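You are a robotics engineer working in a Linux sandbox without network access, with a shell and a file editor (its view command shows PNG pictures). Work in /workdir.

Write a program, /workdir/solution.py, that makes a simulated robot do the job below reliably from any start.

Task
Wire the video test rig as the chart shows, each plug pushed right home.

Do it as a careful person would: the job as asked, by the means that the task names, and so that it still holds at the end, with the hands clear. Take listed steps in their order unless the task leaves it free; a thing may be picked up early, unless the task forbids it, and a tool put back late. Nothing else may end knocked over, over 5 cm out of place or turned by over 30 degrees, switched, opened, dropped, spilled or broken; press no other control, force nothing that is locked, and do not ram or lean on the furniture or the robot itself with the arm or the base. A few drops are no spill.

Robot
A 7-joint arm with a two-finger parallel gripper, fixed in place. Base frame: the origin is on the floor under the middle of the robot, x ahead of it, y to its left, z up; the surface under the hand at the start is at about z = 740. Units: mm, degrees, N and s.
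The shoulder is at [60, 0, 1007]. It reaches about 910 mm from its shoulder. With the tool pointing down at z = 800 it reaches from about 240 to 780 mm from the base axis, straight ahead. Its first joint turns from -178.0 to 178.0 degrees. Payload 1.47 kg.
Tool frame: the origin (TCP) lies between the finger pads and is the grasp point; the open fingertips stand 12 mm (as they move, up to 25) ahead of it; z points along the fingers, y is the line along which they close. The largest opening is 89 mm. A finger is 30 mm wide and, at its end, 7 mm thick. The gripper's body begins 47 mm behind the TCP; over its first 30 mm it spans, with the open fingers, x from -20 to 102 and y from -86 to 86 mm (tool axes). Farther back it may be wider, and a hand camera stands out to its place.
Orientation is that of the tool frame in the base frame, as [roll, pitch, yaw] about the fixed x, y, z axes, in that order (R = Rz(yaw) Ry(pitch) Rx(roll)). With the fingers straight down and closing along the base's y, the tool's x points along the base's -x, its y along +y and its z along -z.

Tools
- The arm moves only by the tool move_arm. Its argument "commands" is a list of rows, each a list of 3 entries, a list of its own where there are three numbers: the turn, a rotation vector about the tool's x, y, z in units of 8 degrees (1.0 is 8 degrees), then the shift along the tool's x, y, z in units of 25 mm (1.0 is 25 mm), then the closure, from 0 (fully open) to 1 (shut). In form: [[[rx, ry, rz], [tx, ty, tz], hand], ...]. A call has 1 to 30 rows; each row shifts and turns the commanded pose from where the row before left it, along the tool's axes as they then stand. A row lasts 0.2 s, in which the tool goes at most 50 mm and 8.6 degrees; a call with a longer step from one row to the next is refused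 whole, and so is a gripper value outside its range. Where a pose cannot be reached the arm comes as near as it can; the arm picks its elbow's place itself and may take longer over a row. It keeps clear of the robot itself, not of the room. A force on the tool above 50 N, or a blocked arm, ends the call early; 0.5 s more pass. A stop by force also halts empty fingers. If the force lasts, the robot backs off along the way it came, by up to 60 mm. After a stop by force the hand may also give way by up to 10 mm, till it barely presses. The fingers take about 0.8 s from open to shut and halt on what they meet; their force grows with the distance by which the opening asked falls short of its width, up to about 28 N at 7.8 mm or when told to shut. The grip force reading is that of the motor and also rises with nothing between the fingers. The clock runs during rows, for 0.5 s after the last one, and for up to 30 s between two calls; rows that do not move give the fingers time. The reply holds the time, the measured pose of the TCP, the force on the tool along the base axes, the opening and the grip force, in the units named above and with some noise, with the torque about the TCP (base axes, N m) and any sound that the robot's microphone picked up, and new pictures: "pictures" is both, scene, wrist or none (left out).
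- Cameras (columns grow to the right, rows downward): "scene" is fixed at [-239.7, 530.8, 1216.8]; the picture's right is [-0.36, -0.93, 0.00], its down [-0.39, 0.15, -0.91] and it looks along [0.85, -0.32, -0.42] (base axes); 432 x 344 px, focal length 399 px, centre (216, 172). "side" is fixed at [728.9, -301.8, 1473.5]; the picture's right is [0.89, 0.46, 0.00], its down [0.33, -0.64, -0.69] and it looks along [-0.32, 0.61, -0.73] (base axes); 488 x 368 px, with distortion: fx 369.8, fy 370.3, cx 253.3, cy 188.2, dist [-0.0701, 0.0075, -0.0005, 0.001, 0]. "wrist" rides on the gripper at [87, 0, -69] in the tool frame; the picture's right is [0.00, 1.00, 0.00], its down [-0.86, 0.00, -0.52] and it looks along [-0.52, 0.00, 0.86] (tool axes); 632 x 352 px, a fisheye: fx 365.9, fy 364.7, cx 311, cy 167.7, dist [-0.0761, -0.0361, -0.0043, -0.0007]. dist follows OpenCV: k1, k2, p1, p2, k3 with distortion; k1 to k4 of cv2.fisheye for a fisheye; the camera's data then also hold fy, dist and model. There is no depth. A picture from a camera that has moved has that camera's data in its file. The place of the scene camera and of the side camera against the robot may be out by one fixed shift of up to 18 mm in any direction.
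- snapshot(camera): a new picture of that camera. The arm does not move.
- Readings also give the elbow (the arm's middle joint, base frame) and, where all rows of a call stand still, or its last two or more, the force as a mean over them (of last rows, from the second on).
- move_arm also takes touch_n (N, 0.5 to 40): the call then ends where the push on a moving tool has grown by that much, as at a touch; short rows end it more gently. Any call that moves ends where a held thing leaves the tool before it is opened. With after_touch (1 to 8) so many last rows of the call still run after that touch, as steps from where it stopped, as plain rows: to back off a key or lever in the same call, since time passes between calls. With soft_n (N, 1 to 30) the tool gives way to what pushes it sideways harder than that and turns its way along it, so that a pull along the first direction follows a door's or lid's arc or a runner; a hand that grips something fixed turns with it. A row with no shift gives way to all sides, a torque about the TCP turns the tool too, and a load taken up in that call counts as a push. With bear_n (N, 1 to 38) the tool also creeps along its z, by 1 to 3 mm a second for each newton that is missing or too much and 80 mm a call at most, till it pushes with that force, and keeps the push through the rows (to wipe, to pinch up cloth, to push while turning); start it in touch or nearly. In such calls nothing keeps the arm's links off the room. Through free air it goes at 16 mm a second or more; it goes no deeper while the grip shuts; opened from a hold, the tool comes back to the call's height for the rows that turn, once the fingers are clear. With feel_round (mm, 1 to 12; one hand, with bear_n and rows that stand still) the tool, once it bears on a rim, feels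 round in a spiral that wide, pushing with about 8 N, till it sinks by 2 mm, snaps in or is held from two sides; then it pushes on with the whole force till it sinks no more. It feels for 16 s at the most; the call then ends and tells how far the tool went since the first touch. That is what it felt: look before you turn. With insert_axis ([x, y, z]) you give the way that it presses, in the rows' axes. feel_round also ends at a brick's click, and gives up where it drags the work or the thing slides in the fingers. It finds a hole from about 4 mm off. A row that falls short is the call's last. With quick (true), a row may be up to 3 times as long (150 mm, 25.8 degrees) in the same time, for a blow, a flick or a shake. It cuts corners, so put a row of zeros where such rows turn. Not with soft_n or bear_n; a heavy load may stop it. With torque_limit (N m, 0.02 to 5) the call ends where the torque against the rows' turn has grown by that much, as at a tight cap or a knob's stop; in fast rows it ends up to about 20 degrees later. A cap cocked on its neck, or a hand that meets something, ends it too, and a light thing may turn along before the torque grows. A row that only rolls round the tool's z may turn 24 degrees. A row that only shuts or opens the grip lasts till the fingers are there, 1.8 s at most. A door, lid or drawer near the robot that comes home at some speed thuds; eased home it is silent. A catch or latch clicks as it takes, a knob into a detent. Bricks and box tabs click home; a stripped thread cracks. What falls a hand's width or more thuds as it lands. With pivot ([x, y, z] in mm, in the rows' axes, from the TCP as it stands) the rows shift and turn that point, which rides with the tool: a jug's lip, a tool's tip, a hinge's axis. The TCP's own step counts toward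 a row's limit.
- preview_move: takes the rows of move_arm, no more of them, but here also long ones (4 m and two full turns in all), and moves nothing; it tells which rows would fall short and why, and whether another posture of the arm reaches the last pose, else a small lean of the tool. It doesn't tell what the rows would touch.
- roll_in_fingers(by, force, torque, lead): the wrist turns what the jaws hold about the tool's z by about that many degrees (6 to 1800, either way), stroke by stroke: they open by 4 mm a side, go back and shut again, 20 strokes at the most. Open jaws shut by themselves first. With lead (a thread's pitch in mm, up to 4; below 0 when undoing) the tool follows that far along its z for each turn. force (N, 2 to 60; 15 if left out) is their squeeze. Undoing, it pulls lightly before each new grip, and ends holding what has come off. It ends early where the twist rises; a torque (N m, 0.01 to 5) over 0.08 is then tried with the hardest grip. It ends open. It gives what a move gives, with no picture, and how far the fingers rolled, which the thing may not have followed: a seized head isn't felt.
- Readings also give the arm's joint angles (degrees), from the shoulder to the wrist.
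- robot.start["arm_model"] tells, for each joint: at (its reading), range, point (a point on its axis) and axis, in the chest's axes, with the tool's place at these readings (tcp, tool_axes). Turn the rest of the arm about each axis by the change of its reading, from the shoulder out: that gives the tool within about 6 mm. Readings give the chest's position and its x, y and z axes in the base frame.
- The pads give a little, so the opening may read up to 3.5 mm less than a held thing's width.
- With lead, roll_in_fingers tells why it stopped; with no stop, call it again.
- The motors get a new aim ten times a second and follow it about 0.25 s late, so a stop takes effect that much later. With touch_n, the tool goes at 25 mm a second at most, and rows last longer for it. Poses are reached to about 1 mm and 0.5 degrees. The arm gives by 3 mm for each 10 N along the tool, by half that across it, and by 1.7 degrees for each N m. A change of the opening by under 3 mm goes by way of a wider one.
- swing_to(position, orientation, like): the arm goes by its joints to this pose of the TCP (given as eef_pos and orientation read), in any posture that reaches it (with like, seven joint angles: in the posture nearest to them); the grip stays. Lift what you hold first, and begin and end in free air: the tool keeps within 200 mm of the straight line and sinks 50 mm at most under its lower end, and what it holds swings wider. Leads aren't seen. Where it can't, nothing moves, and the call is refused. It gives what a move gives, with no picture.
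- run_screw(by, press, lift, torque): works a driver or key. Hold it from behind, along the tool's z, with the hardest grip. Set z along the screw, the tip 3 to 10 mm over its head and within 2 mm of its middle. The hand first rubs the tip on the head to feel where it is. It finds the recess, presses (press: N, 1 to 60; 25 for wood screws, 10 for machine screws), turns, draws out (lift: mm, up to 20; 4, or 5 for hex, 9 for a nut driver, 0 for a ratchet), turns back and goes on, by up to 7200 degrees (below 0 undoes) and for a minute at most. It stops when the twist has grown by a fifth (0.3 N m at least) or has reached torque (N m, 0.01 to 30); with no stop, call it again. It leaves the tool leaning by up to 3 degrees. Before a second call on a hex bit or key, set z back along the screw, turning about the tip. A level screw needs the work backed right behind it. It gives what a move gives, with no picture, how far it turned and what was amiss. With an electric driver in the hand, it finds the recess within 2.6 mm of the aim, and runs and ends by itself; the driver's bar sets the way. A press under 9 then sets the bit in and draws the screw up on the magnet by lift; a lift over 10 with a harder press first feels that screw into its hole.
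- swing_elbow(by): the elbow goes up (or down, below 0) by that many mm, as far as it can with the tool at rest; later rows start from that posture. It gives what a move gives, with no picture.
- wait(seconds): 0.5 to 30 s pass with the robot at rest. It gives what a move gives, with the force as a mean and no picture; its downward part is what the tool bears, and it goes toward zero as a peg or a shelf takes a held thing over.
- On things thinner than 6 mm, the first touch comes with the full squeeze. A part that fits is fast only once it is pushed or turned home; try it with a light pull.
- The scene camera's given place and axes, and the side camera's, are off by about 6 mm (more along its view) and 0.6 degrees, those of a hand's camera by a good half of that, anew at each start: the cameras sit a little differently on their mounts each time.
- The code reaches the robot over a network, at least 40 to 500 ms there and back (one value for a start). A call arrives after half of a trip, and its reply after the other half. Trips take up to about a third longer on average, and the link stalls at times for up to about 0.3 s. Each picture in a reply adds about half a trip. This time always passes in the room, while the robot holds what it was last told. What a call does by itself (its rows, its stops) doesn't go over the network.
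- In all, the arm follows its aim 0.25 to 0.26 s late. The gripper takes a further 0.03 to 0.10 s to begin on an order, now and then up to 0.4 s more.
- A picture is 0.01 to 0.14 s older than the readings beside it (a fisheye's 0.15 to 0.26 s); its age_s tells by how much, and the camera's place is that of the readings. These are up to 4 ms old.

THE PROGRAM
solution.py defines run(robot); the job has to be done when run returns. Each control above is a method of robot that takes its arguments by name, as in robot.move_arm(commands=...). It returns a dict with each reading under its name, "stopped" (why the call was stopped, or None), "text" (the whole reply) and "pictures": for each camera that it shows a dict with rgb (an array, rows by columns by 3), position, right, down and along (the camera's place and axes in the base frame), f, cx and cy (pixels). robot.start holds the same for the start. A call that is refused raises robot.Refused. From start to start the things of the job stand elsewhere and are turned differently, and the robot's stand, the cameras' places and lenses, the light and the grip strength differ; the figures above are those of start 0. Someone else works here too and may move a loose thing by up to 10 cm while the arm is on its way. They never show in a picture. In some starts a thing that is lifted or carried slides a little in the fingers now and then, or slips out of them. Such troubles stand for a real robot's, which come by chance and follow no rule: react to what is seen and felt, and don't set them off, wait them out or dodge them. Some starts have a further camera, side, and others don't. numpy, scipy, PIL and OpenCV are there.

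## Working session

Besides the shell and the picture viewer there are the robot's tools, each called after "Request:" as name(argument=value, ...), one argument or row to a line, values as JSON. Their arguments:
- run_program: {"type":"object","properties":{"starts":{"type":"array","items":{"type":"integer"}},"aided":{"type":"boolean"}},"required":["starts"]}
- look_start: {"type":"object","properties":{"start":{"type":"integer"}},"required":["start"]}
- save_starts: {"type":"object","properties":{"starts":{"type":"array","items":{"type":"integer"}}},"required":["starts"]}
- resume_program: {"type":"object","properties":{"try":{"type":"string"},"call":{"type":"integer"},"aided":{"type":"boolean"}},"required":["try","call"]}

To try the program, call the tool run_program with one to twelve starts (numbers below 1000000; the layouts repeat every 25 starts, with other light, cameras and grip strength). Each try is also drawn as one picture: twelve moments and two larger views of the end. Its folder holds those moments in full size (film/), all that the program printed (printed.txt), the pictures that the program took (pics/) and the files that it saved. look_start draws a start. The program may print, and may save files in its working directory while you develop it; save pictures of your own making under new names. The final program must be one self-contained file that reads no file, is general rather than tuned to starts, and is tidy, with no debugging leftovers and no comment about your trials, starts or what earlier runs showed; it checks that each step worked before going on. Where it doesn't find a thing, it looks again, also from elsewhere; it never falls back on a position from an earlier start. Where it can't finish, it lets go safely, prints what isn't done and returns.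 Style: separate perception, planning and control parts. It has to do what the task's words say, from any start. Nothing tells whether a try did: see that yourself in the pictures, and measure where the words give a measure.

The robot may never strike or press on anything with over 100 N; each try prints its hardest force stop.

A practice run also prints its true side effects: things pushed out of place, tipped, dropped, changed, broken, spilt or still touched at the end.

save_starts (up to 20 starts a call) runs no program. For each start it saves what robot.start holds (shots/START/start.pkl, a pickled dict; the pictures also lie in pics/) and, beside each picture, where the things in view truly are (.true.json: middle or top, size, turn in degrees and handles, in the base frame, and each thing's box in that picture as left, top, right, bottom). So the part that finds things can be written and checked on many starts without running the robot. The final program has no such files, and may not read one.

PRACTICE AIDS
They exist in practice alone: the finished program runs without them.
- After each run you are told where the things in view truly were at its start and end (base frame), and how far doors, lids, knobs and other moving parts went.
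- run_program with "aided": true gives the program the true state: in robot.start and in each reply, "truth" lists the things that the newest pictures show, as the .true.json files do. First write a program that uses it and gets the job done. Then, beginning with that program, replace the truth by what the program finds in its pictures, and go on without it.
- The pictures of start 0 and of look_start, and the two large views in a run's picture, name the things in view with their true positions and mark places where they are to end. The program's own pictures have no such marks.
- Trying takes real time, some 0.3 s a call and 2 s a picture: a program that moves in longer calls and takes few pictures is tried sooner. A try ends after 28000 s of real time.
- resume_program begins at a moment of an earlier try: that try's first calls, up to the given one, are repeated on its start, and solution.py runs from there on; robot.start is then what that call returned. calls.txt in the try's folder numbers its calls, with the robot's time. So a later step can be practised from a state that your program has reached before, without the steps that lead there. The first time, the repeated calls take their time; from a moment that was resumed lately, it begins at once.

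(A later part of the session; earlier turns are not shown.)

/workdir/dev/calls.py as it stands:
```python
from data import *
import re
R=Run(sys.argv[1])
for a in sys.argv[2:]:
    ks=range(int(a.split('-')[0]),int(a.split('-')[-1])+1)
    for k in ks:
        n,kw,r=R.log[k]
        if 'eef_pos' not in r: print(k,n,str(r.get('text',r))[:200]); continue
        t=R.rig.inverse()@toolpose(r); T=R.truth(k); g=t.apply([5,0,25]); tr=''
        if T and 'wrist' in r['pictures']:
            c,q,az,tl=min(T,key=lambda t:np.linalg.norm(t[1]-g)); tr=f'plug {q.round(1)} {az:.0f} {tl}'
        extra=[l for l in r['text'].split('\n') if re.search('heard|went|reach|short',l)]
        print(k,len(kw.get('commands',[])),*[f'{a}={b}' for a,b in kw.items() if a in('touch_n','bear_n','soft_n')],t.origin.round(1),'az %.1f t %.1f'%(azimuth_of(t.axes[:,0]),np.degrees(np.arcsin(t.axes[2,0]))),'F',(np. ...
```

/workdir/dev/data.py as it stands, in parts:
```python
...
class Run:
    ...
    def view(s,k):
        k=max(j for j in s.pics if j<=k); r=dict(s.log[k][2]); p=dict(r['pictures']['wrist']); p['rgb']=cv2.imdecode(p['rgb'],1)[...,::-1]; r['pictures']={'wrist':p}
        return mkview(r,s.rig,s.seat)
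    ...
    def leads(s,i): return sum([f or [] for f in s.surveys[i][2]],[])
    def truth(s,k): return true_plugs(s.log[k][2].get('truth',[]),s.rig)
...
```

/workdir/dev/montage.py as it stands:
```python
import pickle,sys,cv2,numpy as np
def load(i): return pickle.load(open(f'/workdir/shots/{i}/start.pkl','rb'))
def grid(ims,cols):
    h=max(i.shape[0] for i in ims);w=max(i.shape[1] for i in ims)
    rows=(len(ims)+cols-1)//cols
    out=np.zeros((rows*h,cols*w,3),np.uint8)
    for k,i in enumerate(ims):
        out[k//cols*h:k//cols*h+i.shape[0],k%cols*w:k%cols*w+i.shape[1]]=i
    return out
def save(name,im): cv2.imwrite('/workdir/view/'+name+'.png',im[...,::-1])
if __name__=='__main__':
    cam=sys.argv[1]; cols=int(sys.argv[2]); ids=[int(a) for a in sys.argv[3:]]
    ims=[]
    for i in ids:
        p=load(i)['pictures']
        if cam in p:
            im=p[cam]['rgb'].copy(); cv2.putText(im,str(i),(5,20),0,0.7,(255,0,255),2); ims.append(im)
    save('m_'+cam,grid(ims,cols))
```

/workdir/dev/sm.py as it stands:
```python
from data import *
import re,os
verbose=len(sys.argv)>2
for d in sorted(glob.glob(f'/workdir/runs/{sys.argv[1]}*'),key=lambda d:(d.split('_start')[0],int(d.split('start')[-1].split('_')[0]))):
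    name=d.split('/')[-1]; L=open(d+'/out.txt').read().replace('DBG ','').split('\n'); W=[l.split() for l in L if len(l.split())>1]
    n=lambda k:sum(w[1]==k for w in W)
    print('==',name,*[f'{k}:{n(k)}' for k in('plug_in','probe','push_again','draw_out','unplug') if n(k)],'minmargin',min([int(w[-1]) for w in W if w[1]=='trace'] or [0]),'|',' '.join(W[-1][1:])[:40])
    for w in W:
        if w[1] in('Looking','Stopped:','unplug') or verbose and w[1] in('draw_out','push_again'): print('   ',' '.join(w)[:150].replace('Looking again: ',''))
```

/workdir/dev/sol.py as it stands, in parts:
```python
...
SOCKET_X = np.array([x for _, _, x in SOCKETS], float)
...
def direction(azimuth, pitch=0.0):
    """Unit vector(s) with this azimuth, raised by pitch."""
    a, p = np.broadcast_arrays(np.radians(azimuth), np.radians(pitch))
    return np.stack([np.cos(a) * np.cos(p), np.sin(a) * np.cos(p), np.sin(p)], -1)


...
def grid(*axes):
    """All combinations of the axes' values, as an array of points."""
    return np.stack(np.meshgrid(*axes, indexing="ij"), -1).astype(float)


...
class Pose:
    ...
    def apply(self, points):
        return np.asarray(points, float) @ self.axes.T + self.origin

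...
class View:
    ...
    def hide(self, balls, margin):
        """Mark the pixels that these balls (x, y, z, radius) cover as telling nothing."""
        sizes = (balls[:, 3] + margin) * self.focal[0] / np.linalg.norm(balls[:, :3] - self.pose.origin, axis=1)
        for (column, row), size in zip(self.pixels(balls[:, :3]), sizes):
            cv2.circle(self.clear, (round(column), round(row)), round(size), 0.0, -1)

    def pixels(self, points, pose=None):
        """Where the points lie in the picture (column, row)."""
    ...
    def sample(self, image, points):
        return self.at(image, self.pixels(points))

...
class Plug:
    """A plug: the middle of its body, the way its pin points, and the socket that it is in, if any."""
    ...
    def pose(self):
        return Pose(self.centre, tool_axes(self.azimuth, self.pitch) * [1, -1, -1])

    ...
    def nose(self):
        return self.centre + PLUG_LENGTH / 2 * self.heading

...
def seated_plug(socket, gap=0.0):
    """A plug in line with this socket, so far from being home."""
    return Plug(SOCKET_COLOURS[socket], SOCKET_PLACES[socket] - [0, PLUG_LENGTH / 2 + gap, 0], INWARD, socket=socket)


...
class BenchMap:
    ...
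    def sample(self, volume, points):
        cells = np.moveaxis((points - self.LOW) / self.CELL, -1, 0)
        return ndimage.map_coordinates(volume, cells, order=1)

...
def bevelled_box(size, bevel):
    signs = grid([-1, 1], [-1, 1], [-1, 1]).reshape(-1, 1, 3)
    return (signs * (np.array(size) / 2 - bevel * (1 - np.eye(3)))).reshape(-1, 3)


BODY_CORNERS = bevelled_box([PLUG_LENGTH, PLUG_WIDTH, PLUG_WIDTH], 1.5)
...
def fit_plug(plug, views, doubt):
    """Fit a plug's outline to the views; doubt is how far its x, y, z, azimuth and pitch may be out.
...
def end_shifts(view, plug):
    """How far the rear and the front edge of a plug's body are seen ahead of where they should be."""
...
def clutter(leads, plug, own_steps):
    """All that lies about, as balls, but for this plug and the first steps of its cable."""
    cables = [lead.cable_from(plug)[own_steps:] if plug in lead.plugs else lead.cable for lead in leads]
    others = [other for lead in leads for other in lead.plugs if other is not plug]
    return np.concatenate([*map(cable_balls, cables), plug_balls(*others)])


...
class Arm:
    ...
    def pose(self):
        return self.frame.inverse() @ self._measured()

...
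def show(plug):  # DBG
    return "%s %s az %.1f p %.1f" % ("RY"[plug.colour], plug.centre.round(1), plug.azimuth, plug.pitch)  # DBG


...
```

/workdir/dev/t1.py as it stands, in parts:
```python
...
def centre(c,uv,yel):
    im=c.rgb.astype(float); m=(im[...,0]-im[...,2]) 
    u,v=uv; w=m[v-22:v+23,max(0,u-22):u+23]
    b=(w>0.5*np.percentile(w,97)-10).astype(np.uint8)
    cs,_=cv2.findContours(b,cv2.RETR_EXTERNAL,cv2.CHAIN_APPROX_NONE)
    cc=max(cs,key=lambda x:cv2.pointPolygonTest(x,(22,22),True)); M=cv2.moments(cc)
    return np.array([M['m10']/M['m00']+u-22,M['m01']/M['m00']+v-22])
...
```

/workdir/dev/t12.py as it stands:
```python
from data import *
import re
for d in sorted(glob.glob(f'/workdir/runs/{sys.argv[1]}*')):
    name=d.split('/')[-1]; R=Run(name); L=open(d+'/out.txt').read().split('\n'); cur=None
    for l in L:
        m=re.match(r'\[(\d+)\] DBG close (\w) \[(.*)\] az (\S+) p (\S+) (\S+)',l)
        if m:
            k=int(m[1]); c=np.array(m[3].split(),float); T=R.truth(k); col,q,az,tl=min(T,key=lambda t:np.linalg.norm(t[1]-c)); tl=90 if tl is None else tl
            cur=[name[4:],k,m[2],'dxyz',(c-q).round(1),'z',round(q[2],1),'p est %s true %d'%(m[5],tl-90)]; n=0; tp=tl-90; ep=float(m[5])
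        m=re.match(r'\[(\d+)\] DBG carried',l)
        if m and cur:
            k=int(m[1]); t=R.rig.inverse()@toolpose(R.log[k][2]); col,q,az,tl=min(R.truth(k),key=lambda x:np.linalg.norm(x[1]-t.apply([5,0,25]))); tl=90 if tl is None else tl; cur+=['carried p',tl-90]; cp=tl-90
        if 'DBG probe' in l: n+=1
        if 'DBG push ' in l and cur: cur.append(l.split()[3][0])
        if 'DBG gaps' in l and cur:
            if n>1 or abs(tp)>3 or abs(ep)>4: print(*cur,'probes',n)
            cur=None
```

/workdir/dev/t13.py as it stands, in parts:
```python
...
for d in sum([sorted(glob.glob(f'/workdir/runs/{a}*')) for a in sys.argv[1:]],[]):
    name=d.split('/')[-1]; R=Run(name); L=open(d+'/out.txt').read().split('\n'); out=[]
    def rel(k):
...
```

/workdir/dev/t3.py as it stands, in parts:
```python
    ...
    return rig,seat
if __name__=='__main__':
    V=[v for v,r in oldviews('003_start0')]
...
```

Request:
run_program(
  starts=[5,7,10,11,12,4],
  aided=true,
)

```text
start 5: the program ran to its end; ended at 846 s after 364 calls; force stops 0; side effects: none; picture: runs/012_start5/film.png
truly, at the start (base frame, mm): yellow video lead middle [290.0, 287.0, 742.0]; yellow video plug middle [372.0, 363.0, 746.0], turned -60.0 degrees; yellow video plug middle [395.0, 321.0, 747.0], turned -61.0 degrees; red power lead middle [414.0, 315.0, 743.0]; red power plug middle [470.0, 409.0, 746.0], turned -44.0 degrees; red power plug middle [504.0, 375.0, 746.0], turned -44.0 degrees; red power lead middle [550.0, 127.0, 744.0]; red power plug middle [565.0, 236.0, 746.0], turned -19.0 degrees; red power plug middle [609.0, 217.0, 746.0], turned -21.0 degrees; yellow video lead middle [605.0, 60.0, 746.0]; yellow video plug middle [669.0, 149.0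, 746.0], turned -49.0 degrees; yellow video plug middle [698.0, 121.0, 746.0], turned -44.0 degrees; red power lead middle [692.0, 30.0, 744.0]; red power plug middle [769.0, 99.0, 746.0], turned -62.0 degrees; red power plug middle [797.0, 68.0, 746.0], turned -60.0 degrees
truly, at the end (base frame, mm): yellow video lead middle [457.0, 342.0, 760.0]; yellow video plug middle [492.0, 457.0, 780.0], turned -45.0 degrees; yellow video plug middle [570.0, 379.0, 780.0], turned -45.0 degrees; red power lead middle [530.0, 283.0, 763.0]; red power plug middle [519.0, 427.0, 780.0], turned -45.0 degrees; red power plug middle [674.0, 271.0, 780.0], turned -45.0 degrees; red power lead middle [579.0, 223.0, 759.0]; red power plug middle [597.0, 349.0, 780.0], turned -45.0 degrees; red power plug middle [703.0, 243.0, 780.0], turned -45.0 degrees; yellow video lead middle [635.0, 177.0, 764.0]; yellow video plug middle [627.0, 322.0, 780.0], turned -45.0 degrees; yellow video plug middle [782.0, 167.0, 780.0], turned -45.0 degrees; red power lead middle [695.0, 104.0, 761.0]; red power plug middle [731.0, 215.0, 780.0], turned -45.0 degrees; red power plug middle [809.0, 137.0, 780.0], turned -45.0 degrees
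The rig is wired as the chart shows, with every plug home.

start 7: the program ran to its end; ended at 837 s after 402 calls; force stops 0; side effects: none; picture: runs/012_start7/film.png
truly, at the start (base frame, mm): yellow video lead middle [254.0, 358.0, 743.0]; yellow video plug middle [351.0, 413.0, 746.0], turned -73.0 degrees; yellow video plug middle [365.0, 368.0, 746.0], turned -73.0 degrees; red power lead middle [424.0, 221.0, 743.0]; red power plug middle [430.0, 330.0, 746.0], turned -16.0 degrees; red power plug middle [476.0, 317.0, 746.0], turned -16.0 degrees; red power lead middle [538.0, 131.0, 744.0]; red power plug middle [538.0, 239.0, 746.0], turned -12.0 degrees; red power plug middle [585.0, 229.0, 746.0], turned -12.0 degrees; yellow video lead middle [545.0, 62.0, 743.0]; yellow video plug middle [619.0, 145.0, 747.0], turned -55.0 degrees; yellow video plug middle [648.0, 106.0, 746.0], turned -54.0 degrees; red power lead middle [571.0, -68.0, 742.0]; red power plug middle [631.0, 23.0, 746.0], turned -46.0 degrees; red power plug middle [664.0, -12.0, 746.0], turned -46.0 degrees
truly, at the end (base frame, mm): yellow video lead middle [386.0, 342.0, 761.0]; yellow video plug middle [421.0, 457.0, 780.0], turned -45.0 degrees; yellow video plug middle [499.0, 379.0, 780.0], turned -45.0 degrees; red power lead middle [460.0, 283.0, 762.0]; red power plug middle [448.0, 427.0, 780.0], turned -45.0 degrees; red power plug middle [604.0, 272.0, 780.0], turned -45.0 degrees; red power lead middle [507.0, 224.0, 759.0]; red power plug middle [526.0, 349.0, 780.0], turned -44.0 degrees; red power plug middle [632.0, 243.0, 780.0], turned -45.0 degrees; yellow video lead middle [565.0, 179.0, 761.0]; yellow video plug middle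 [555.0, 322.0, 780.0], turned -45.0 degrees; yellow video plug middle [711.0, 167.0, 780.0], turned -45.0 degrees; red power lead middle [625.0, 103.0, 762.0]; red power plug middle [660.0, 215.0, 781.0], turned -45.0 degrees; red power plug middle [738.0, 137.0, 781.0], turned -45.0 degrees
The rig is wired as the chart shows, with every plug home.

start 10: the program ran to its end; ended at 1103 s after 539 calls; force stops 0; side effects: none; picture: runs/012_start10/film.png
truly, at the start (base frame, mm): yellow video lead middle [214.0, 374.0, 743.0]; yellow video plug middle [298.0, 447.0, 746.0], turned -62.0 degrees; yellow video plug middle [321.0, 404.0, 746.0], turned -62.0 degrees; red power lead middle [275.0, 243.0, 743.0]; red power plug middle [361.0, 309.0, 746.0], turned -65.0 degrees; red power plug middle [381.0, 265.0, 746.0], turned -65.0 degrees; red power lead middle [457.0, 115.0, 746.0]; red power plug middle [450.0, 230.0, 747.0], turned -8.0 degrees; red power plug middle [501.0, 210.0, 747.0], turned -7.0 degrees; yellow video lead middle [451.0, 128.0, 743.0]; yellow video plug middle [547.0, 183.0, 746.0], turned -72.0 degrees; yellow video plug middle [561.0, 137.0, 746.0], turned -74.0 degrees; red power lead middle [571.0, -121.0, 743.0]; red power plug middle [602.0, -16.0, 746.0], turned -30.0 degrees; red power plug middle [644.0, -40.0, 746.0], turned -30.0 degrees
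truly, at the end (base frame, mm): yellow video lead middle [351.0, 307.0, 761.0]; yellow video plug middle [386.0, 422.0, 780.0], turned -45.0 degrees; yellow video plug middle [464.0, 344.0, 780.0], turned -45.0 degrees; red power lead middle [424.0, 247.0, 765.0]; red power plug middle [413.0, 391.0, 780.0], turned -44.0 degrees; red power plug middle [568.0, 236.0, 780.0], turned -46.0 degrees; red power lead middle [471.0, 190.0, 759.0]; red power plug middle [490.0, 314.0, 780.0], turned -45.0 degrees; red power plug middle [596.0, 208.0, 780.0], turned -45.0 degrees; yellow video lead middle [530.0, 142.0, 763.0]; yellow video plug middle [520.0, 287.0, 780.0], turned -45.0 degrees; yellow video plug middle [676.0, 132.0, 780.0], turned -46.0 degrees; red power lead middle [590.0, 68.0, 761.0]; red power plug middle [625.0, 180.0, 780.0], turned -45.0 degrees; red power plug middle [703.0, 102.0, 781.0], turned -45.0 degrees
The rig is wired as the chart shows, with every plug home.

start 11: the program ran to its end; ended at 902 s after 381 calls; force stops 0; side effects: none; picture: runs/012_start11/film.png
truly, at the start (base frame, mm): yellow video lead middle [357.0, 264.0, 743.0]; yellow video plug middle [436.0, 343.0, 746.0], turned -57.0 degrees; yellow video plug middle [462.0, 303.0, 746.0], turned -57.0 degrees; red power lead middle [476.0, 163.0, 743.0]; red power plug middle [533.0, 256.0, 746.0], turned -44.0 degrees; red power plug middle [567.0, 222.0, 746.0], turned -44.0 degrees; red power lead middle [566.0, 72.0, 743.0]; red power plug middle [601.0, 175.0, 746.0], turned -31.0 degrees; red power plug middle [642.0, 150.0, 746.0], turned -31.0 degrees; yellow video lead middle [581.0, -19.0, 744.0]; yellow video plug middle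 [629.0, 82.0, 747.0], turned -38.0 degrees; yellow video plug middle [667.0, 51.0, 746.0], turned -38.0 degrees; red power lead middle [607.0, -127.0, 741.0]; red power plug middle [660.0, -32.0, 746.0], turned -42.0 degrees; red power plug middle [695.0, -65.0, 746.0], turned -42.0 degrees
truly, at the end (base frame, mm): yellow video lead middle [456.0, 272.0, 760.0]; yellow video plug middle [492.0, 386.0, 780.0], turned -45.0 degrees; yellow video plug middle [570.0, 308.0, 780.0], turned -45.0 degrees; red power lead middle [530.0, 212.0, 762.0]; red power plug middle [519.0, 356.0, 780.0], turned -44.0 degrees; red power plug middle [674.0, 201.0, 780.0], turned -45.0 degrees; red power lead middle [578.0, 154.0, 759.0]; red power plug middle [596.0, 279.0, 780.0], turned -46.0 degrees; red power plug middle [702.0, 173.0, 780.0], turned -45.0 degrees; yellow video lead middle [636.0, 106.0, 763.0]; yellow video plug middle [627.0, 252.0, 780.0], turned -44.0 degrees; yellow video plug middle [782.0, 97.0, 780.0], turned -45.0 degrees; red power lead middle [696.0, 33.0, 761.0]; red power plug middle [731.0, 144.0, 780.0], turned -45.0 degrees; red power plug middle [809.0, 66.0, 780.0], turned -45.0 degrees
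The rig is wired as the chart shows, with every plug home.

start 12: the program ran to its end; ended at 799 s after 367 calls; force stops 0; side effects: none; picture: runs/012_start12/film.png
truly, at the start (base frame, mm): yellow video lead middle [212.0, 337.0, 744.0]; yellow video plug middle [232.0, 457.0, 746.0], turned -20.0 degrees; yellow video plug middle [269.0, 419.0, 746.0], turned -18.0 degrees; red power lead middle [281.0, 280.0, 745.0]; red power plug middle [335.0, 369.0, 747.0], turned -46.0 degrees; red power plug middle [376.0, 343.0, 747.0], turned -46.0 degrees; red power lead middle [379.0, 284.0, 743.0]; red power plug middle [431.0, 380.0, 746.0], turned -41.0 degrees; red power plug middle [467.0, 348.0, 746.0], turned -42.0 degrees; yellow video lead middle [412.0, 148.0, 743.0]; yellow video plug middle [479.0, 236.0, 746.0], turned -50.0 degrees; yellow video plug middle [510.0, 200.0, 746.0], turned -50.0 degrees; red power lead middle [532.0, 137.0, 743.0]; red power plug middle [596.0, 225.0, 746.0], turned -49.0 degrees; red power plug middle [628.0, 188.0, 746.0], turned -49.0 degrees
truly, at the end (base frame, mm): yellow video lead middle [334.0, 400.0, 767.0]; yellow video plug middle [350.0, 528.0, 780.0], turned -45.0 degrees; yellow video plug middle [428.0, 450.0, 780.0], turned -45.0 degrees; red power lead middle [407.0, 354.0, 765.0]; red power plug middle [377.0, 497.0, 780.0], turned -44.0 degrees; red power plug middle [533.0, 342.0, 780.0], turned -45.0 degrees; red power lead middle [440.0, 292.0, 758.0]; red power plug middle [455.0, 420.0, 780.0], turned -44.0 degrees; red power plug middle [561.0, 314.0, 779.0], turned -44.0 degrees; yellow video lead middle [495.0, 249.0, 761.0]; yellow video plug middle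 [485.0, 393.0, 780.0], turned -45.0 degrees; yellow video plug middle [640.0, 238.0, 780.0], turned -45.0 degrees; red power lead middle [555.0, 173.0, 761.0]; red power plug middle [589.0, 286.0, 780.0], turned -45.0 degrees; red power plug middle [667.0, 208.0, 780.0], turned -45.0 degrees
The rig is wired as the chart shows, with every plug home.

start 4: the program ran to its end; ended at 851 s after 414 calls; force stops 0; side effects: none; picture: runs/012_start4/film.png
truly, at the start (base frame, mm): yellow video lead middle [238.0, 378.0, 743.0]; yellow video plug middle [285.0, 477.0, 746.0], turned -36.0 degrees; yellow video plug middle [325.0, 450.0, 747.0], turned -42.0 degrees; red power lead middle [349.0, 391.0, 743.0]; red power plug middle [433.0, 460.0, 746.0], turned -65.0 degrees; red power plug middle [455.0, 418.0, 746.0], turned -64.0 degrees; red power lead middle [458.0, 238.0, 743.0]; red power plug middle [501.0, 339.0, 746.0], turned -36.0 degrees; red power plug middle [540.0, 311.0, 746.0], turned -36.0 degrees; yellow video lead middle [555.0, 169.0, 743.0]; yellow video plug middle [600.0, 271.0, 746.0], turned -37.0 degrees; yellow video plug middle [639.0, 243.0, 746.0], turned -36.0 degrees; red power lead middle [548.0, 112.0, 744.0]; red power plug middle [647.0, 158.0, 747.0], turned -75.0 degrees; red power plug middle [656.0, 111.0, 746.0], turned -80.0 degrees
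truly, at the end (base frame, mm): yellow video lead middle [350.0, 448.0, 761.0]; yellow video plug middle [386.0, 563.0, 780.0], turned -45.0 degrees; yellow video plug middle [464.0, 485.0, 780.0], turned -45.0 degrees; red power lead middle [425.0, 388.0, 762.0]; red power plug middle [413.0, 533.0, 780.0], turned -45.0 degrees; red power plug middle [568.0, 378.0, 780.0], turned -45.0 degrees; red power lead middle [473.0, 329.0, 759.0]; red power plug middle [490.0, 455.0, 779.0], turned -45.0 degrees; red power plug middle [596.0, 349.0, 780.0], turned -45.0 degrees; yellow video lead middle [529.0, 283.0, 764.0]; yellow video plug middle [520.0, 429.0, 780.0], turned -45.0 degrees; yellow video plug middle [676.0, 273.0, 780.0], turned -45.0 degrees; red power lead middle [589.0, 209.0, 761.0]; red power plug middle [625.0, 321.0, 780.0], turned -45.0 degrees; red power plug middle [702.0, 243.0, 780.0], turned -45.0 degrees
The rig is wired as the chart shows, with every plug home.
```

```bash
cd /workdir/dev && python3 sm.py 012 v && python3 t12.py 012 && python3 t13.py 012
```

```text
== 012_start4 plug_in:10 probe:17 push_again:1 minmargin 71 | The rig is wired as the chart shows, wit
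    [257] push_again 1
== 012_start5 plug_in:10 probe:11 minmargin 54 | The rig is wired as the chart shows, wit
== 012_start7 plug_in:10 probe:21 minmargin 36 | The rig is wired as the chart shows, wit
== 012_start10 plug_in:10 probe:29 push_again:4 minmargin 31 | The rig is wired as the chart shows, wit
    [133] push_again 4
    [256] push_again 3
    [280] push_again 4
    [302] push_again 3
== 012_start11 plug_in:10 probe:11 minmargin 46 | The rig is wired as the chart shows, wit
== 012_start12 plug_in:10 probe:10 minmargin 81 | The rig is wired as the chart shows, wit
start10 65 Y dxyz [-0.5 -0.2  2.1] z 5.8 p est 2.1 true 0 carried p 0 T probes 2
start10 162 R dxyz [-0.4 -0.5  2.3] z 5.8 p est 4.0 true 0 carried p -4 T probes 8
start10 225 R dxyz [-0.1  0.4  1.5] z 5.8 p est 2.5 true 0 carried p 0 T probes 2
start10 334 R dxyz [0.  0.4 1.1] z 5.8 p est 1.7 true 0 carried p 0 T probes 11
start11 63 R dxyz [0.2 0.2 1.9] z 5.7 p est 0.3 true 0 carried p 0 T probes 2
start4 200 Y dxyz [-0.5 -0.1  1.5] z 6.0 p est 3.5 true 0 carried p -4 T probes 8
start5 98 Y dxyz [-0.5 -0.5  0.9] z 7.0 p est -2.9 true -4 carried p -2 T probes 1
start5 202 Y dxyz [-0.3 -0.2  1.6] z 7.0 p est -2.8 true -3 carried p -3 T probes 2
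start7 29 R dxyz [-0.3  0.1  2.1] z 5.7 p est 3.9 true 0 carried p -4 T probes 2
start7 165 Y dxyz [-0.4  0.2  1.7] z 6.7 p est -10.5 true -2 carried p 6 T probes 1
start7 203 Y dxyz [-0.2  0.3  1.8] z 5.7 p est 3.5 true 0 carried p -3 T probes 8
start7 263 Y dxyz [ 0.5 -0.4  1.6] z 5.7 p est 1.4 true 0 carried p 0 T probes 2
start7 338 R dxyz [ 0.3 -0.1  1.8] z 5.7 p est 0.9 true 0 carried p 0 T probes 2
start7 371 R dxyz [ 0.5 -0.   2. ] z 5.7 p est 2.8 true 0 carried p 0 T probes 2
012_start10 [] 1
012_start11 [] 1
012_start12 [] 1
012_start4 [] 1
012_start5 [] 1
012_start7 [] 1
```

```bash
cd /workdir/dev && cat > t16.py <<'E'
from data import *
import re
def closeups(pat):
  for d in sorted(glob.glob(f'/workdir/runs/{pat}*')):
    name=d.split('/')[-1]; R=Run(name)
    for l in open(d+'/out.txt'):
        m=re.match(r'\[(\d+)\] DBG close (\w) \[(.*)\] az (\S+) p (\S+) (\S+)',l)
        if m:
            k=int(m[1]); c=np.array(m[3].split(),float); col,q,az,tl=min(R.truth(k),key=lambda t:np.linalg.norm(t[1]-c)); tl=90 if tl is None else tl
            i=max(i for i,s in enumerate(R.surveys) if s[0]<k); L=R.leads(i); p=min([p for l in L for p in l.plugs],key=lambda p:np.linalg.norm(p.centre-c))
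            ks=[j for j in R.pics if j<=k][-3:]
            yield name,k,R,ks,L,p,Plug(col,c,float(m[4]),float(m[5])),Plug(col,q,az,tl-90)
if __name__=='__main__':
    E={0:[],1:[]}; ims=[]
    for name,k,R,ks,L,p,est,tr in closeups('012'):
        E[p.colour].append([*(est.centre-tr.centre),est.azimuth-tr.azimuth,est.pitch-tr.pitch,est.centre[2]])
        if (name[4:],k) in (('start10',162),('start7',203),('start7',165)):
            for j in ks:
                v=R.view(j); c=v.pixels(est.centre).round().astype(int); s=5; x0,y0=c-[38,45]; y0=max(y0,0)
                for im in (v.rgb,):
                    im=cv2.resize(im[y0:y0+90,x0:x0+76].astype(np.uint8),None,fx=s,fy=s,interpolation=cv2.INTER_CUBIC)
                    for pl,col in ((replace(est,centre=np.array([*est.centre[:2],6.5]),pitch=0),(0,255,0)),):
                        h=cv2.convexHull(((v.pixels(pl.pose.apply(BODY_CORNERS))-[x0,y0]+.5)*s).astype(np.int32)); cv2.polylines(im,[h],True,col,1)
                    ims.append(im)
    for c in E: print(c,np.median(E[c],0),np.std(E[c],0))
    save('z',mgrid(ims,3))
E
python3 t16.py; grep -h "DBG rig" ../runs/012*/out.txt
```

```text
0 [-0.06 -0.28  1.52 -0.08  1.6   7.4 ] [0.33 0.39 0.43 0.38 1.38 0.35]
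1 [-0.21 -0.35  1.47 -0.12  1.3   7.45] [0.29 0.35 0.35 0.42 2.2  0.41]
[12] DBG rig [394.38 430.11 740.19] 45.0238477951986 [ 86.61   2.59 -72.74] 0.07627905889133046
[12] DBG rig [500.35 394.79 740.25] 45.055856013354685 [ 88.57  -0.71 -69.69] 0.08650103483245175
[12] DBG rig [359.   536.12 740.13] 45.011230293358956 [ 87.4   -0.35 -73.81] 0.06942225345254371
[12] DBG rig [394.46 571.66 739.96] 44.981361475488626 [ 87.92   0.45 -68.32] 0.07530258051393446
[12] DBG rig [500.48 465.45 740.03] 45.01065643409243 [ 87.54   0.09 -68.88] 0.06301382350623896
[12] DBG rig [429.74 465.49 740.29] 45.023739600839875 [ 82.03   3.8  -69.81] 0.04549650381018466
```

View /workdir/view/z.png

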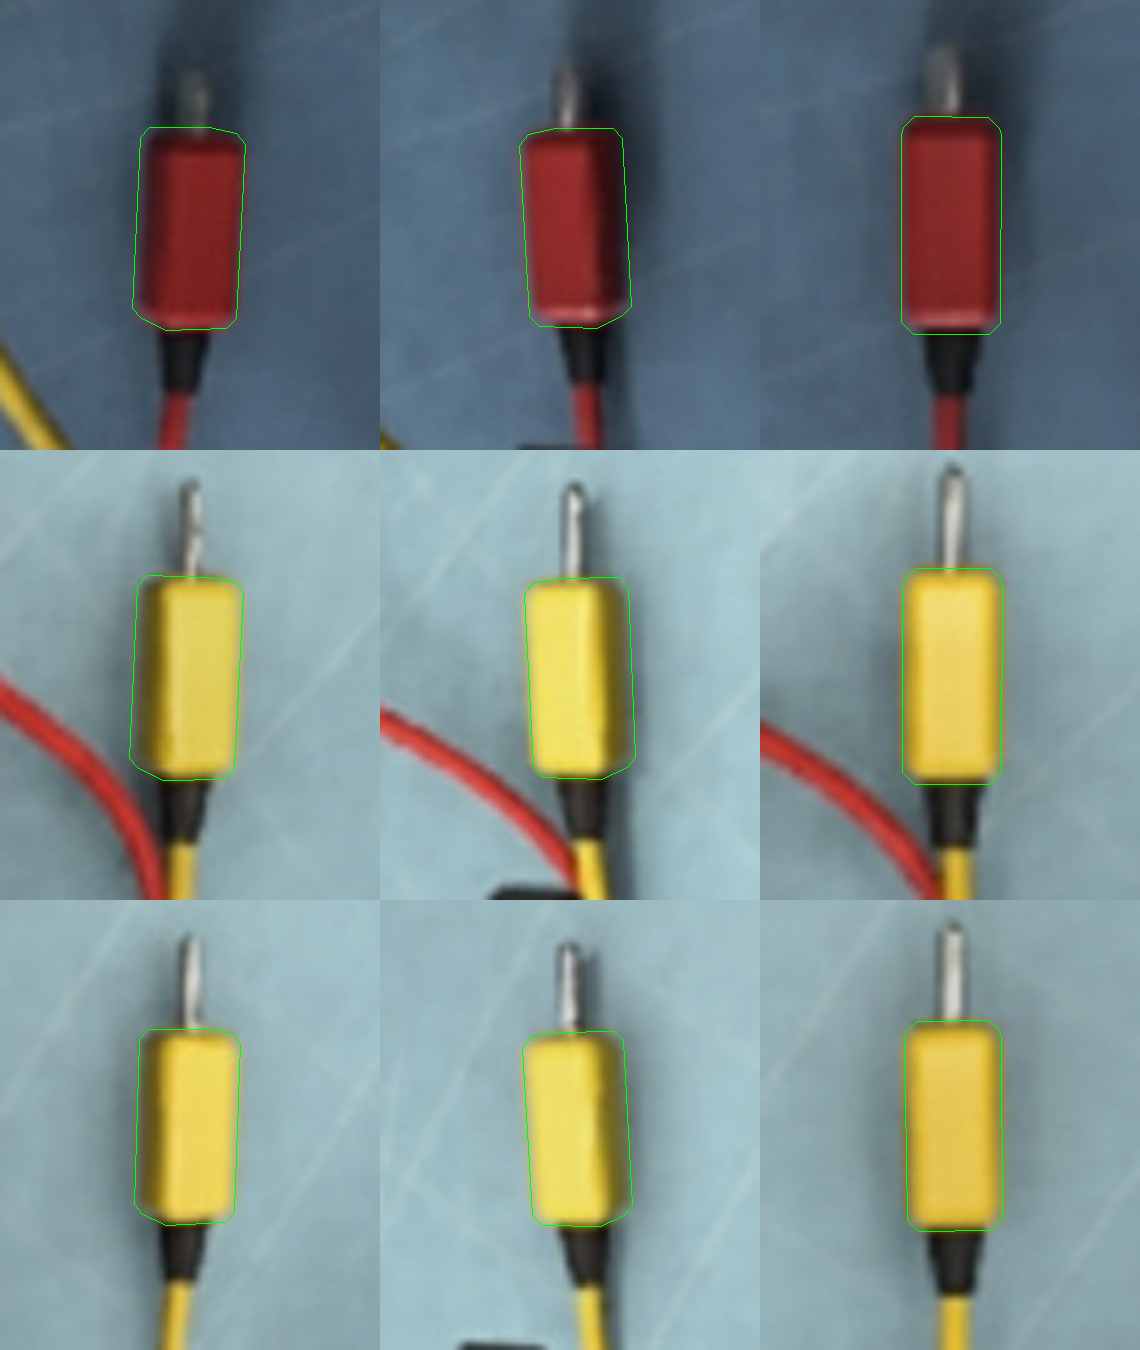

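```bash
cd /workdir/dev && cat > t17.py <<'E'
from t16 import *
D=[]
for name,k,R,ks,L,p,est,tr in closeups('012'):
    V=[R.view(j) for j in ks]
    for v in V: v.hide(clutter(L,p,4),1.5); v.paint
    D.append((name,k,V,replace(est,centre=est.centre+[.5,.5,-1],pitch=0),tr))
def rounded(size,r,cut):
    d=direction(*grid(np.arange(0,360,30),[-90,-60,-30,0,30,60,90]).reshape(-1,2).T)
    s=grid([-1,1],[-1,1],[-1,1]).reshape(-1,1,3); P=(s*(np.array(size)/2-r)+r*d).reshape(-1,3)
    P[P[:,2]<0,2]+=cut
    from scipy.spatial import ConvexHull
    return P[ConvexHull(P).vertices]
def cutbox(b,cut):
    P=bevelled_box([28,13,13],b); P[P[:,2]<0,2]+=cut; return P
for label,C in (('base',cutbox(1.5,0)),('cut2',cutbox(1.5,2)),('b1 cut2',cutbox(1.0,2)),('b2 cut2',cutbox(2.0,2)),('r2 cut2',rounded([28,13,13],2,2)),('r2 cut3.5',rounded([28,13,13],2,3.5))):
    sol.BODY_CORNERS=C; E=[]
    for name,k,V,p,tr in D:
        e,_=fit_plug(p,V,(3,3,4,6,10)); E.append([*(e.centre-tr.centre)[:2],e.centre[2],e.pitch-tr.pitch,tr.pitch])
        if k==165 and label=='base': print(show(e),show(tr))
    E=np.array(E); lv=E[:,4]==0; print(label,E[lv].mean(0),E[lv].std(0),np.abs(E[lv,3]).max().round(1),E[~lv][:,2:].round(1).tolist())
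E
python3 t17.py; python3 calls.py 012_start7 163-176 | cut -c1-150
```

```text
R [440.8 -65.4   7.8] az 43.8 p 1.8 R [440.5 -65.1   7. ] az 44.0 p 0.0
Y [ 327.  -106.     8.2] az 45.3 p 1.7 Y [ 327.2 -106.4    6.7] az 46.0 p -2.0
base [-0.07 -0.26  7.43  1.56  0.  ] [0.32 0.39 0.34 1.22 0.  ] 3.9 [[7.3, 2.5, -2.0], [7.6, 2.9, -1.0], [7.9, 1.2, -4.0], [8.6, -0.0, -3.0], [7.6, 2.7, -1.0], [8.2, 3.7, -2.0]]
cut2 [-0.07 -0.28  6.55  0.71  0.  ] [0.32 0.39 0.35 0.98 0.  ] 3.0 [[6.3, 1.2, -2.0], [6.7, 1.7, -1.0], [7.2, 0.5, -4.0], [7.8, -0.2, -3.0], [6.7, 2.1, -1.0], [7.4, 2.0, -2.0]]
b1 cut2 [-0.07 -0.26  6.54  0.92  0.  ] [0.32 0.39 0.35 1.08 0.  ] 3.4 [[6.3, 1.5, -2.0], [6.7, 1.9, -1.0], [7.1, 0.6, -4.0], [7.7, 0.0, -3.0], [6.7, 2.0, -1.0], [7.3, 2.5, -2.0]]
b2 cut2 [-0.07 -0.3   6.57  0.42  0.  ] [0.32 0.39 0.36 0.87 0.  ] 2.4 [[6.3, 0.6, -2.0], [6.8, 1.5, -1.0], [7.2, 0.1, -4.0], [7.8, -0.5, -3.0], [6.8, 1.5, -1.0], [7.4, 1.2, -2.0]]
r2 cut2 [-0.07 -0.3   6.5   0.62  0.  ] [0.32 0.39 0.35 0.81 0.  ] 2.7 [[6.3, 1.1, -2.0], [6.7, 1.5, -1.0], [7.1, 0.4, -4.0], [7.7, -0.4, -3.0], [6.7, 1.6, -1.0], [7.3, 1.6, -2.0]]
r2 cut3.5 [-0.07 -0.33  5.84  0.16  0.  ] [0.33 0.4  0.37 0.72 0.  ] 2.0 [[5.6, 0.2, -2.0], [6.0, 1.0, -1.0], [6.6, -0.0, -4.0], [7.0, -0.5, -3.0], [6.0, 1.1, -1.0], [6.6, 0.6, -2.0]]
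163 15 [237.3 -41.4 147.7] az 46.0 t 25.0 F [ 0.1  0.3 -0.1] o 88.3 plug [260.  -13.7  39.7] 90 90  
164 12 [ 396.6 -191.7  149.3] az 46.0 t 25.0 F [ 0.1 -0.1  0.1] o 88.3 plug [ 455.1 -170.8    5.7] 89 90  
165 9 [ 316.1 -116.5  151.8] az 46.0 t 25.0 F [-0.2  0.1 -0.1] o 88.3 plug [ 327.2 -106.4    6.7] 46 88  
166 1 [ 316.  -116.4  151.8] az 46.0 t 25.0 F [-0.2 -0.1  0.1] o 24.4   
167 6 [ 329.4 -101.6   86. ] az 45.6 t 14.5 F [-1.  -1.1 -0.5] o 24.4   
168 9 touch_n=5 [ 331.  -100.9   49.4] az 45.6 t 14.5 F [-0.4  0.2  0.6] o 24.4   
169 1 touch_n=5 [ 330.9 -100.9   50.9] az 45.6 t 14.5 F [ 0.2  0.5 -0.1] o 24.4   
170 1 touch_n=5 [ 331.3 -102.2   49.7] az 44.9 t 14.3 F [ 1.2 -0.6  0. ] o 24.4   
171 11 touch_n=4 [ 320.9 -112.7   36.3] az 44.9 t 14.3 F [0.  0.7 0.2] o 24.4   
172 1 touch_n=4 [ 319.  -113.6   34.9] az 45.5 t 15.0 F [ 0.1 -1.1 -0.1] o 24.4   
173 1 touch_n=4 [ 321.1 -112.4   36.5] az 45.5 t 14.6 F [-0.3  0.3 -0.6] o 24.4   
174 1 touch_n=4 [ 320.2 -113.7   36.1] az 45.4 t 14.3 F [-0.4  0.7  0.1] o 23.8   
175 1 [ 320.3 -113.6   36.1] az 45.4 t 14.3 F [-0.1  0.1 -0.1] o 13.1   
176 6 [ 320.3 -113.6   36.1] az 45.4 t 14.3 F [-0.1  0.2 -0.2] o 13.1 plug [ 323.6 -109.9    6.7] 45 85  
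```

```bash
cd /workdir/dev && grep -v trace ../runs/012_start10/out.txt | awk -F'[][]' '($2>=100 && $2<=160)||($2>=222 && $2<=440)' | cut -c1-120 | sed 's/DBG //'
```

```text
[101] plug_in Y [322.7 -89.8   6.5] az 52.0 p 0.0 -> 8
[104] close Y [322.9 -89.8   7.5] az 52.4 p 2.7 0.95
[104] grasp [0. 0. 0.] 24 [0. 0. 0.] 33.9 [0. 0. 0.]
[108] down [ 0.44  0.17 -0.56] False [-0.07 -0.35  0.2 ]
[110] hold 13.2 [-0.3  0.6] [-0.08  0.05  0.04]
[112] carried [ 0.2 -0.1] 13.2 [ 0.11  0.06 -0.21]
[117] probe 0 0 [ 0.04 -6.97  0.1 ] [-0.04 -0.01 -0.14] 0.2
[119] push True [409.96  -1.12  39.97] [ -6.02 -14.35   4.  ] False 0
[121] pushed 8 1.0 [409.94  -1.08  40.02] [-3.06 -3.68  2.89]
[133] gaps 3:1.4 4:1.6 8:1.3
[133] push_again 4
[140] down [-0.2  -0.01 -0.76] False [ 0.28  0.42 -0.2 ]
[142] hold 13.0 [ 0.5 -3.6] [-0.23  0.11 -0.17]
[144] push False [189.7   -0.92  40.09] [ -1.49 -16.47   5.7 ] False 0
[146] pushed 4 1.1 [189.78  -0.95  40.14] [ 0.33 -0.28 -0.16]
[156] gaps 3:1.3 4:1.4 8:1.3
[159] plug_in R [233.6 -63.4   6.5] az 68.0 p 0.0 -> 6
[222] plug_in R [ 106.8 -125.9    8.1] az 69.5 p 0.0 -> 5
[225] close R [ 107.1 -125.9    7.3] az 69.4 p 2.5 0.95
[225] grasp [0. 0. 0.] 24 [0. 0. 0.] 16.9 [0. 0. 0.]
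[229] down [ 0.64  0.48 -0.26] False [ 0.49 -0.21  0.2 ]
[231] hold 13.1 [-0.2  0.4] [-0.19 -0.16  0.12]
[233] carried [ 0.1 -0. ] 13.1 [ 0.03  0.14 -0.28]
[237] probe 0 0 [-0.34 -9.98  0.  ] [ 0.14 -0.04 -0.55] 0.2
[240] probe 0 2 [-0.16 -6.82  1.35] [ 0.3   0.55 -2.02] 0.1
[242] push True [259.74  -0.71  41.02] [ -2.2  -16.76   1.1 ] False 0
[244] pushed 5 1.2 [259.87  -0.71  41.02] [-1.51 -1.9  -2.39]
[256] gaps 3:1.6 4:1.5 5:1.0 6:1.0 8:1.5
[256] push_again 3
[262] down [ 0.34 -0.56 -0.36] False [1.13 0.57 1.2 ]
[264] hold 13.3 [ 0.6 -3.4] [ 0.59  0.12 -0.1 ]
[266] push False [150.05  -0.77  40.03] [  0.35 -19.16   7.8 ] False 0
[268] pushed 3 0.9 [150.1   -0.77  40.03] [ 0.68 -2.74  0.88]
[280] gaps 3:1.4 4:1.6 5:1.2 6:1.2 8:1.5
[280] push_again 4
[286] down [-0.27  0.2  -0.46] False [-0.57  0.14  0.7 ]
[288] hold 13.3 [ 0.9 -3.6] [-0.21 -0.25 -0.27]
[290] push False [189.67  -0.61  40.03] [  0.7  -16.69   6.8 ] False 0
[292] pushed 4 0.8 [189.65  -0.64  39.99] [ 0.62 -3.28  3.28]
[302] gaps 3:1.7 4:1.7 5:1.4 6:1.2 8:1.3
[302] push_again 3
[310] down [ 0.84  0.31 -0.06] False [-0.64  0.5  -0.1 ]
[312] hold 12.5 [ 0.9 -3.1] [-0.23 -0.06 -0.13]
[314] push False [150.33  -0.67  39.89] [  0.13 -19.23   8.8 ] False 0
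[316] pushed 3 0.7 [150.32  -0.7   39.84] [ 0.51 -3.14  3.09]
[328] gaps 3:1.2 4:1.2 5:0.9 6:0.6 8:1.2
[331] plug_in R [ 70.8 -99.5   7.2] az 146.9 p -3.1 -> 1
[334] close R [ 71.2 -99.7   6.9] az 146.2 p 1.7 0.94
[334] grasp [0. 0. 0.] 24 [0. 0. 0.] 27.4 [0. 0. 0.]
[338] down [-0.13 -0.46 -0.76] False [-0.07  0.5   0.  ]
[340] hold 13.3 [0.2 0.1] [-0.09  0.05  0.37]
[342] carried [-0.5  0.2] 13.3 [-0.01  0.05 -0.37]
[345] probe 0 0 [ 0.22 -9.81 -0.2 ] [0.45 0.11 0.66] -0.5
[349] probe 0 2 [ 0.53 -8.71  1.15] [-0.04  0.3  -2.21] -0.6
[353] probe 0 -2 [ 0.24 -9.02 -0.3 ] [0.04 0.37 0.75] -0.6
[356] probe 1.8 1 [  0.39 -10.04  -0.4 ] [-1.31 -0.83 -0.01] -0.6
[360] probe -1.8 1 [-0.01 -8.58 -0.1 ] [ 3.16 -0.15 -3.31] -0.5
[366] probe 1.8 -1 [ 0.26 -8.61 -0.2 ] [-1.68 -0.7   0.28] -0.5
[370] probe -1.8 -1 [-0.16 -8.6  -0.7 ] [ 2.37 -1.49  1.18] -0.6
[376] probe 0 4 [-0.25 -9.61  3.8 ] [ 0.06 -1.53 -0.67] -0.6
[381] probe 0 -4 [ 0.53 -9.78 -3.65] [ 0.28 -1.08 -0.02] -0.6
[384] probe 0 6 [ 0.13 -9.76  6.1 ] [ 0.1  -1.07 -0.11] -0.5
[387] probe 1.8 3 [ 0.44 -7.39  0.3 ] [-0.68 -3.08 -2.02] -0.6
[389] push True [40.27 -0.67 40.31] [  0.35 -15.49   4.3 ] False 0
[391] pushed 1 1.5 [40.2  -0.6  40.31] [-0.1  -0.34 -0.37]
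[401] gaps 1:1.0 3:1.1 4:1.3 5:1.2 6:1.0 8:1.5
[404] plug_in Y [-34.6 -72.5   6.5] az 73.4 p 0.0 -> 2
[407] close Y [-34.4 -72.5   7.7] az 73.2 p 0.9 0.95
[407] grasp [0. 0. 0.] 24 [0. 0. 0.] 22.0 [0. 0. 0.]
[412] down [ 0.06 -0.24  0.44] False [-0.71 -0.14 -0.4 ]
[414] hold 13.2 [-0.7  0.5] [-0.   -0.1  -0.05]
[416] carried [0.2 0.1] 12.8 [-0.33 -0.01 -0.11]
[420] probe 0 0 [-0.14 -8.06  0.15] [-0.06  2.42 -0.83] 0.3
[422] push True [109.94   0.16  40.15] [ -1.28 -14.14   6.1 ] False 0
[424] pushed 2 1.0 [109.94   0.06  40.2 ] [ 0.1   2.26 -1.18]
[436] gaps 1:1.3 2:1.3 3:1.0 4:1.1 5:1.0 6:0.8 8:1.5
[439] plug_in Y [-70.2 -54.4   8.5] az 133.8 p -8.4 -> 0
```

```bash
cd /workdir/dev && cat > t18.py <<'E'
from data import *
import re
ims=[]
for d in sorted(glob.glob('/workdir/runs/012*')):
    name=d.split('/')[-1]; R=Run(name); k,n=R.surveys[-1][:2]; V=[R.view(j) for j in [j for j in R.pics if j<=k][-n:]]
    G=np.array([[-end_shifts(v,seated_plug(s))[0] if abs(v.pose.origin[0]-SOCKET_X[s])<130 else np.nan for s in range(10)] for v in V])
    P=[float(l.split()[4]) for l in open(d+'/out.txt') if 'DBG pushed' in l]
    Y=[float(re.search(r'\[\s*\S+\s+(\S+)',l[8:])[1]) for l in open(d+'/out.txt') if 'DBG pushed' in l]
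    F=[-fit_plug(seated_plug(s),V,(1,3,.3,2,2))[0].nose[1] for s in range(10)]
    print(name,'near',np.nanmean(G[:3],0).round(1),'far',np.nanmean(G[3:],0).round(1),'\n   fit',np.round(F,1),'inhand',np.round(P,1),'y',np.round(Y,1))
    v=V[1]; im=v.sample(v.rgb,grid(np.arange(135,205,.2),np.arange(8,-48,-.2),[44])[:,:,0].transpose(1,0,2)).astype(np.uint8).copy(); im[[40,180],::4]=(0,255,0); ims.append(im)
save('z',mgrid(ims,3))
E
python3 t18.py;  grep -v trace ../runs/012_start4/out.txt | awk -F'[][]' '($2>=170 && $2<=280)' | cut -c1-120 | grep -v probe| sed 's/DBG //'
```

```text
012_start10 near [1.6 1.4 1.5 1.  1.3 0.9 0.6 0.9 1.3 0.9] far [13. 13. 13. 13. 13. 13. 13. 13. 13. 13.] 
   fit [-0.8 -0.7 -0.8 -0.3 -0.8 -0.4 -0.6 -0.7 -0.  -0.2] inhand [0.9 1.3 1.  1.1 0.9 1.2 0.9 0.8 0.7 1.5 1.  0.9 0.8 1.2] y [-0.6 -1.  -1.1 -1.  -0.8 -0.7 -0.8 -0.6 -0.7 -0.6  0.1 -0.3 -0.7 -0.9]
012_start11 near [0.4 0.3 0.8 0.5 0.9 0.8 0.4 0.8 1.3 0.9] far [13. 13. 13. 13. 13. 13. 13. 13. 13. 13.] 
   fit [-0.6 -0.5 -0.7 -0.2 -0.6 -0.3 -0.4 -0.4 -0.1 -0.1] inhand [ 0.3  0.8  0.2  0.4  0.2 -0.1  0.4  0.5  0.   0.5] y [-0.4 -0.4 -0.2 -0.3  0.1 -0.4 -0.7 -0.4 -0.3 -0.7]
012_start12 near [1.4 1.1 1.3 0.9 1.2 0.8 1.5 0.9 0.9 0.7] far [13. 13. 13. 13. 13. 13. 13. 13. 13. 13.] 
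   fit [-0.7 -0.5 -0.4 -0.2 -0.5 -0.3 -0.1 -0.4 -0.1 -0.2] inhand [0.5 0.3 0.6 0.6 1.1 0.7 0.2 0.9 1.1 0.8] y [-0.5 -0.6 -0.4 -0.2 -0.4 -0.3 -0.1 -0.1  0.   0.1]
012_start4 near [1.3 1.2 1.2 1.2 1.2 0.9 0.8 0.7 0.9 0.7] far [13. 13. 13. 13. 13. 13. 13. 13. 13. 13.] 
   fit [-1.  -0.8 -0.7 -0.4 -0.8 -0.5 -0.5 -0.6 -0.3 -0.2] inhand [0.9 1.  0.6 0.6 1.1 0.9 0.9 1.  1.1 1.3 1.2] y [-1.  -0.9 -0.5 -0.5 -0.3 -0.7 -0.9 -0.2 -0.4 -0.2 -0.9]
012_start5 near [1.  0.8 1.2 0.8 1.1 0.8 1.  0.9 1.1 0.8] far [13. 13. 13. 13. 13. 13. 13. 13. 13. 13.] 
   fit [-0.8 -0.6 -0.5 -0.2 -0.5 -0.4 -0.3 -0.3  0.  -0. ] inhand [0.5 0.6 0.9 0.6 1.1 0.4 0.8 0.4 0.5 0.9] y [-0.4 -0.6 -0.7 -0.2 -0.4 -0.2 -0.7  0.1 -0.3 -0.5]
012_start7 near [0.9 0.8 0.9 0.5 1.  0.5 0.4 0.5 0.6 0.2] far [13. 13. 13. 13. 13. 13. 13. 13. 13. 13.] 
   fit [-0.7 -0.8 -0.8 -0.5 -0.6 -0.7 -0.7 -0.6 -0.5 -0.5] inhand [ 0.6 -0.2  0.1  0.3 -0.3  0.6  0.6 -0.2  0.4  0.5] y [-0.4 -0.4 -0.2 -0.1  0.4 -0.3 -0.5 -0.2 -0.5 -0.3]
[173] down [-0.15 -0.21  0.27] False [-0.57 -0.71  0.6 ]
[175] hold 13.1 [-0.3  0.3] [-0.    0.1   0.18]
[177] carried [-0.2  0.1] 13.1 [ 0.06  0.09 -0.25]
[182] push True [190.21  -0.18  39.85] [  0.64 -15.34   4.  ] False 0
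[184] pushed 4 1.1 [190.14  -0.26  39.85] [-0.02 -0.53 -0.29]
[194] gaps 1:1.4 3:1.5 4:1.2 5:0.9 6:0.8
[197] plug_in Y [395.5 -57.1   8.3] az 40.2 p 0.0 -> 8
[200] close Y [395.5 -57.2   7.5] az 40.6 p 3.5 0.95
[200] grasp [0. 0. 0.] 24 [0. 0. 0.] 33.7 [0. 0. 0.]
[205] down [ 0.18 -0.04  0.54] False [ 0.71  0.99 -1.1 ]
[207] hold 12.9 [-0.   0.9] [-0.13  0.13 -0.02]
[209] carried [-0.  -0.2] 12.8 [ 0.11  0.01 -0.3 ]
[242] push True [410.05  -0.7   41.95] [ -3.6  -16.62   1.  ] False 6
[244] pushed 8 0.9 [410.04  -0.66  42.  ] [ 0.54 -0.36 -5.29]
[257] gaps 1:1.7 3:1.4 4:1.3 5:1.0 6:0.9 8:0.7
[257] push_again 1
[262] down [ 0.18  0.08 -0.73] False [-0.49  0.07 -0.7 ]
[264] hold 13.2 [ 0.8 -4.9] [-0.22  0.13 -0.03]
[266] push False [40.01 -0.78 39.98] [  2.27 -18.53   6.4 ] False 0
[268] pushed 1 0.9 [40.06 -0.86 39.88] [ 0.48 -2.74  0.93]
[280] gaps 1:0.7 3:1.2 4:0.9 5:0.8 6:0.6 8:0.7
```

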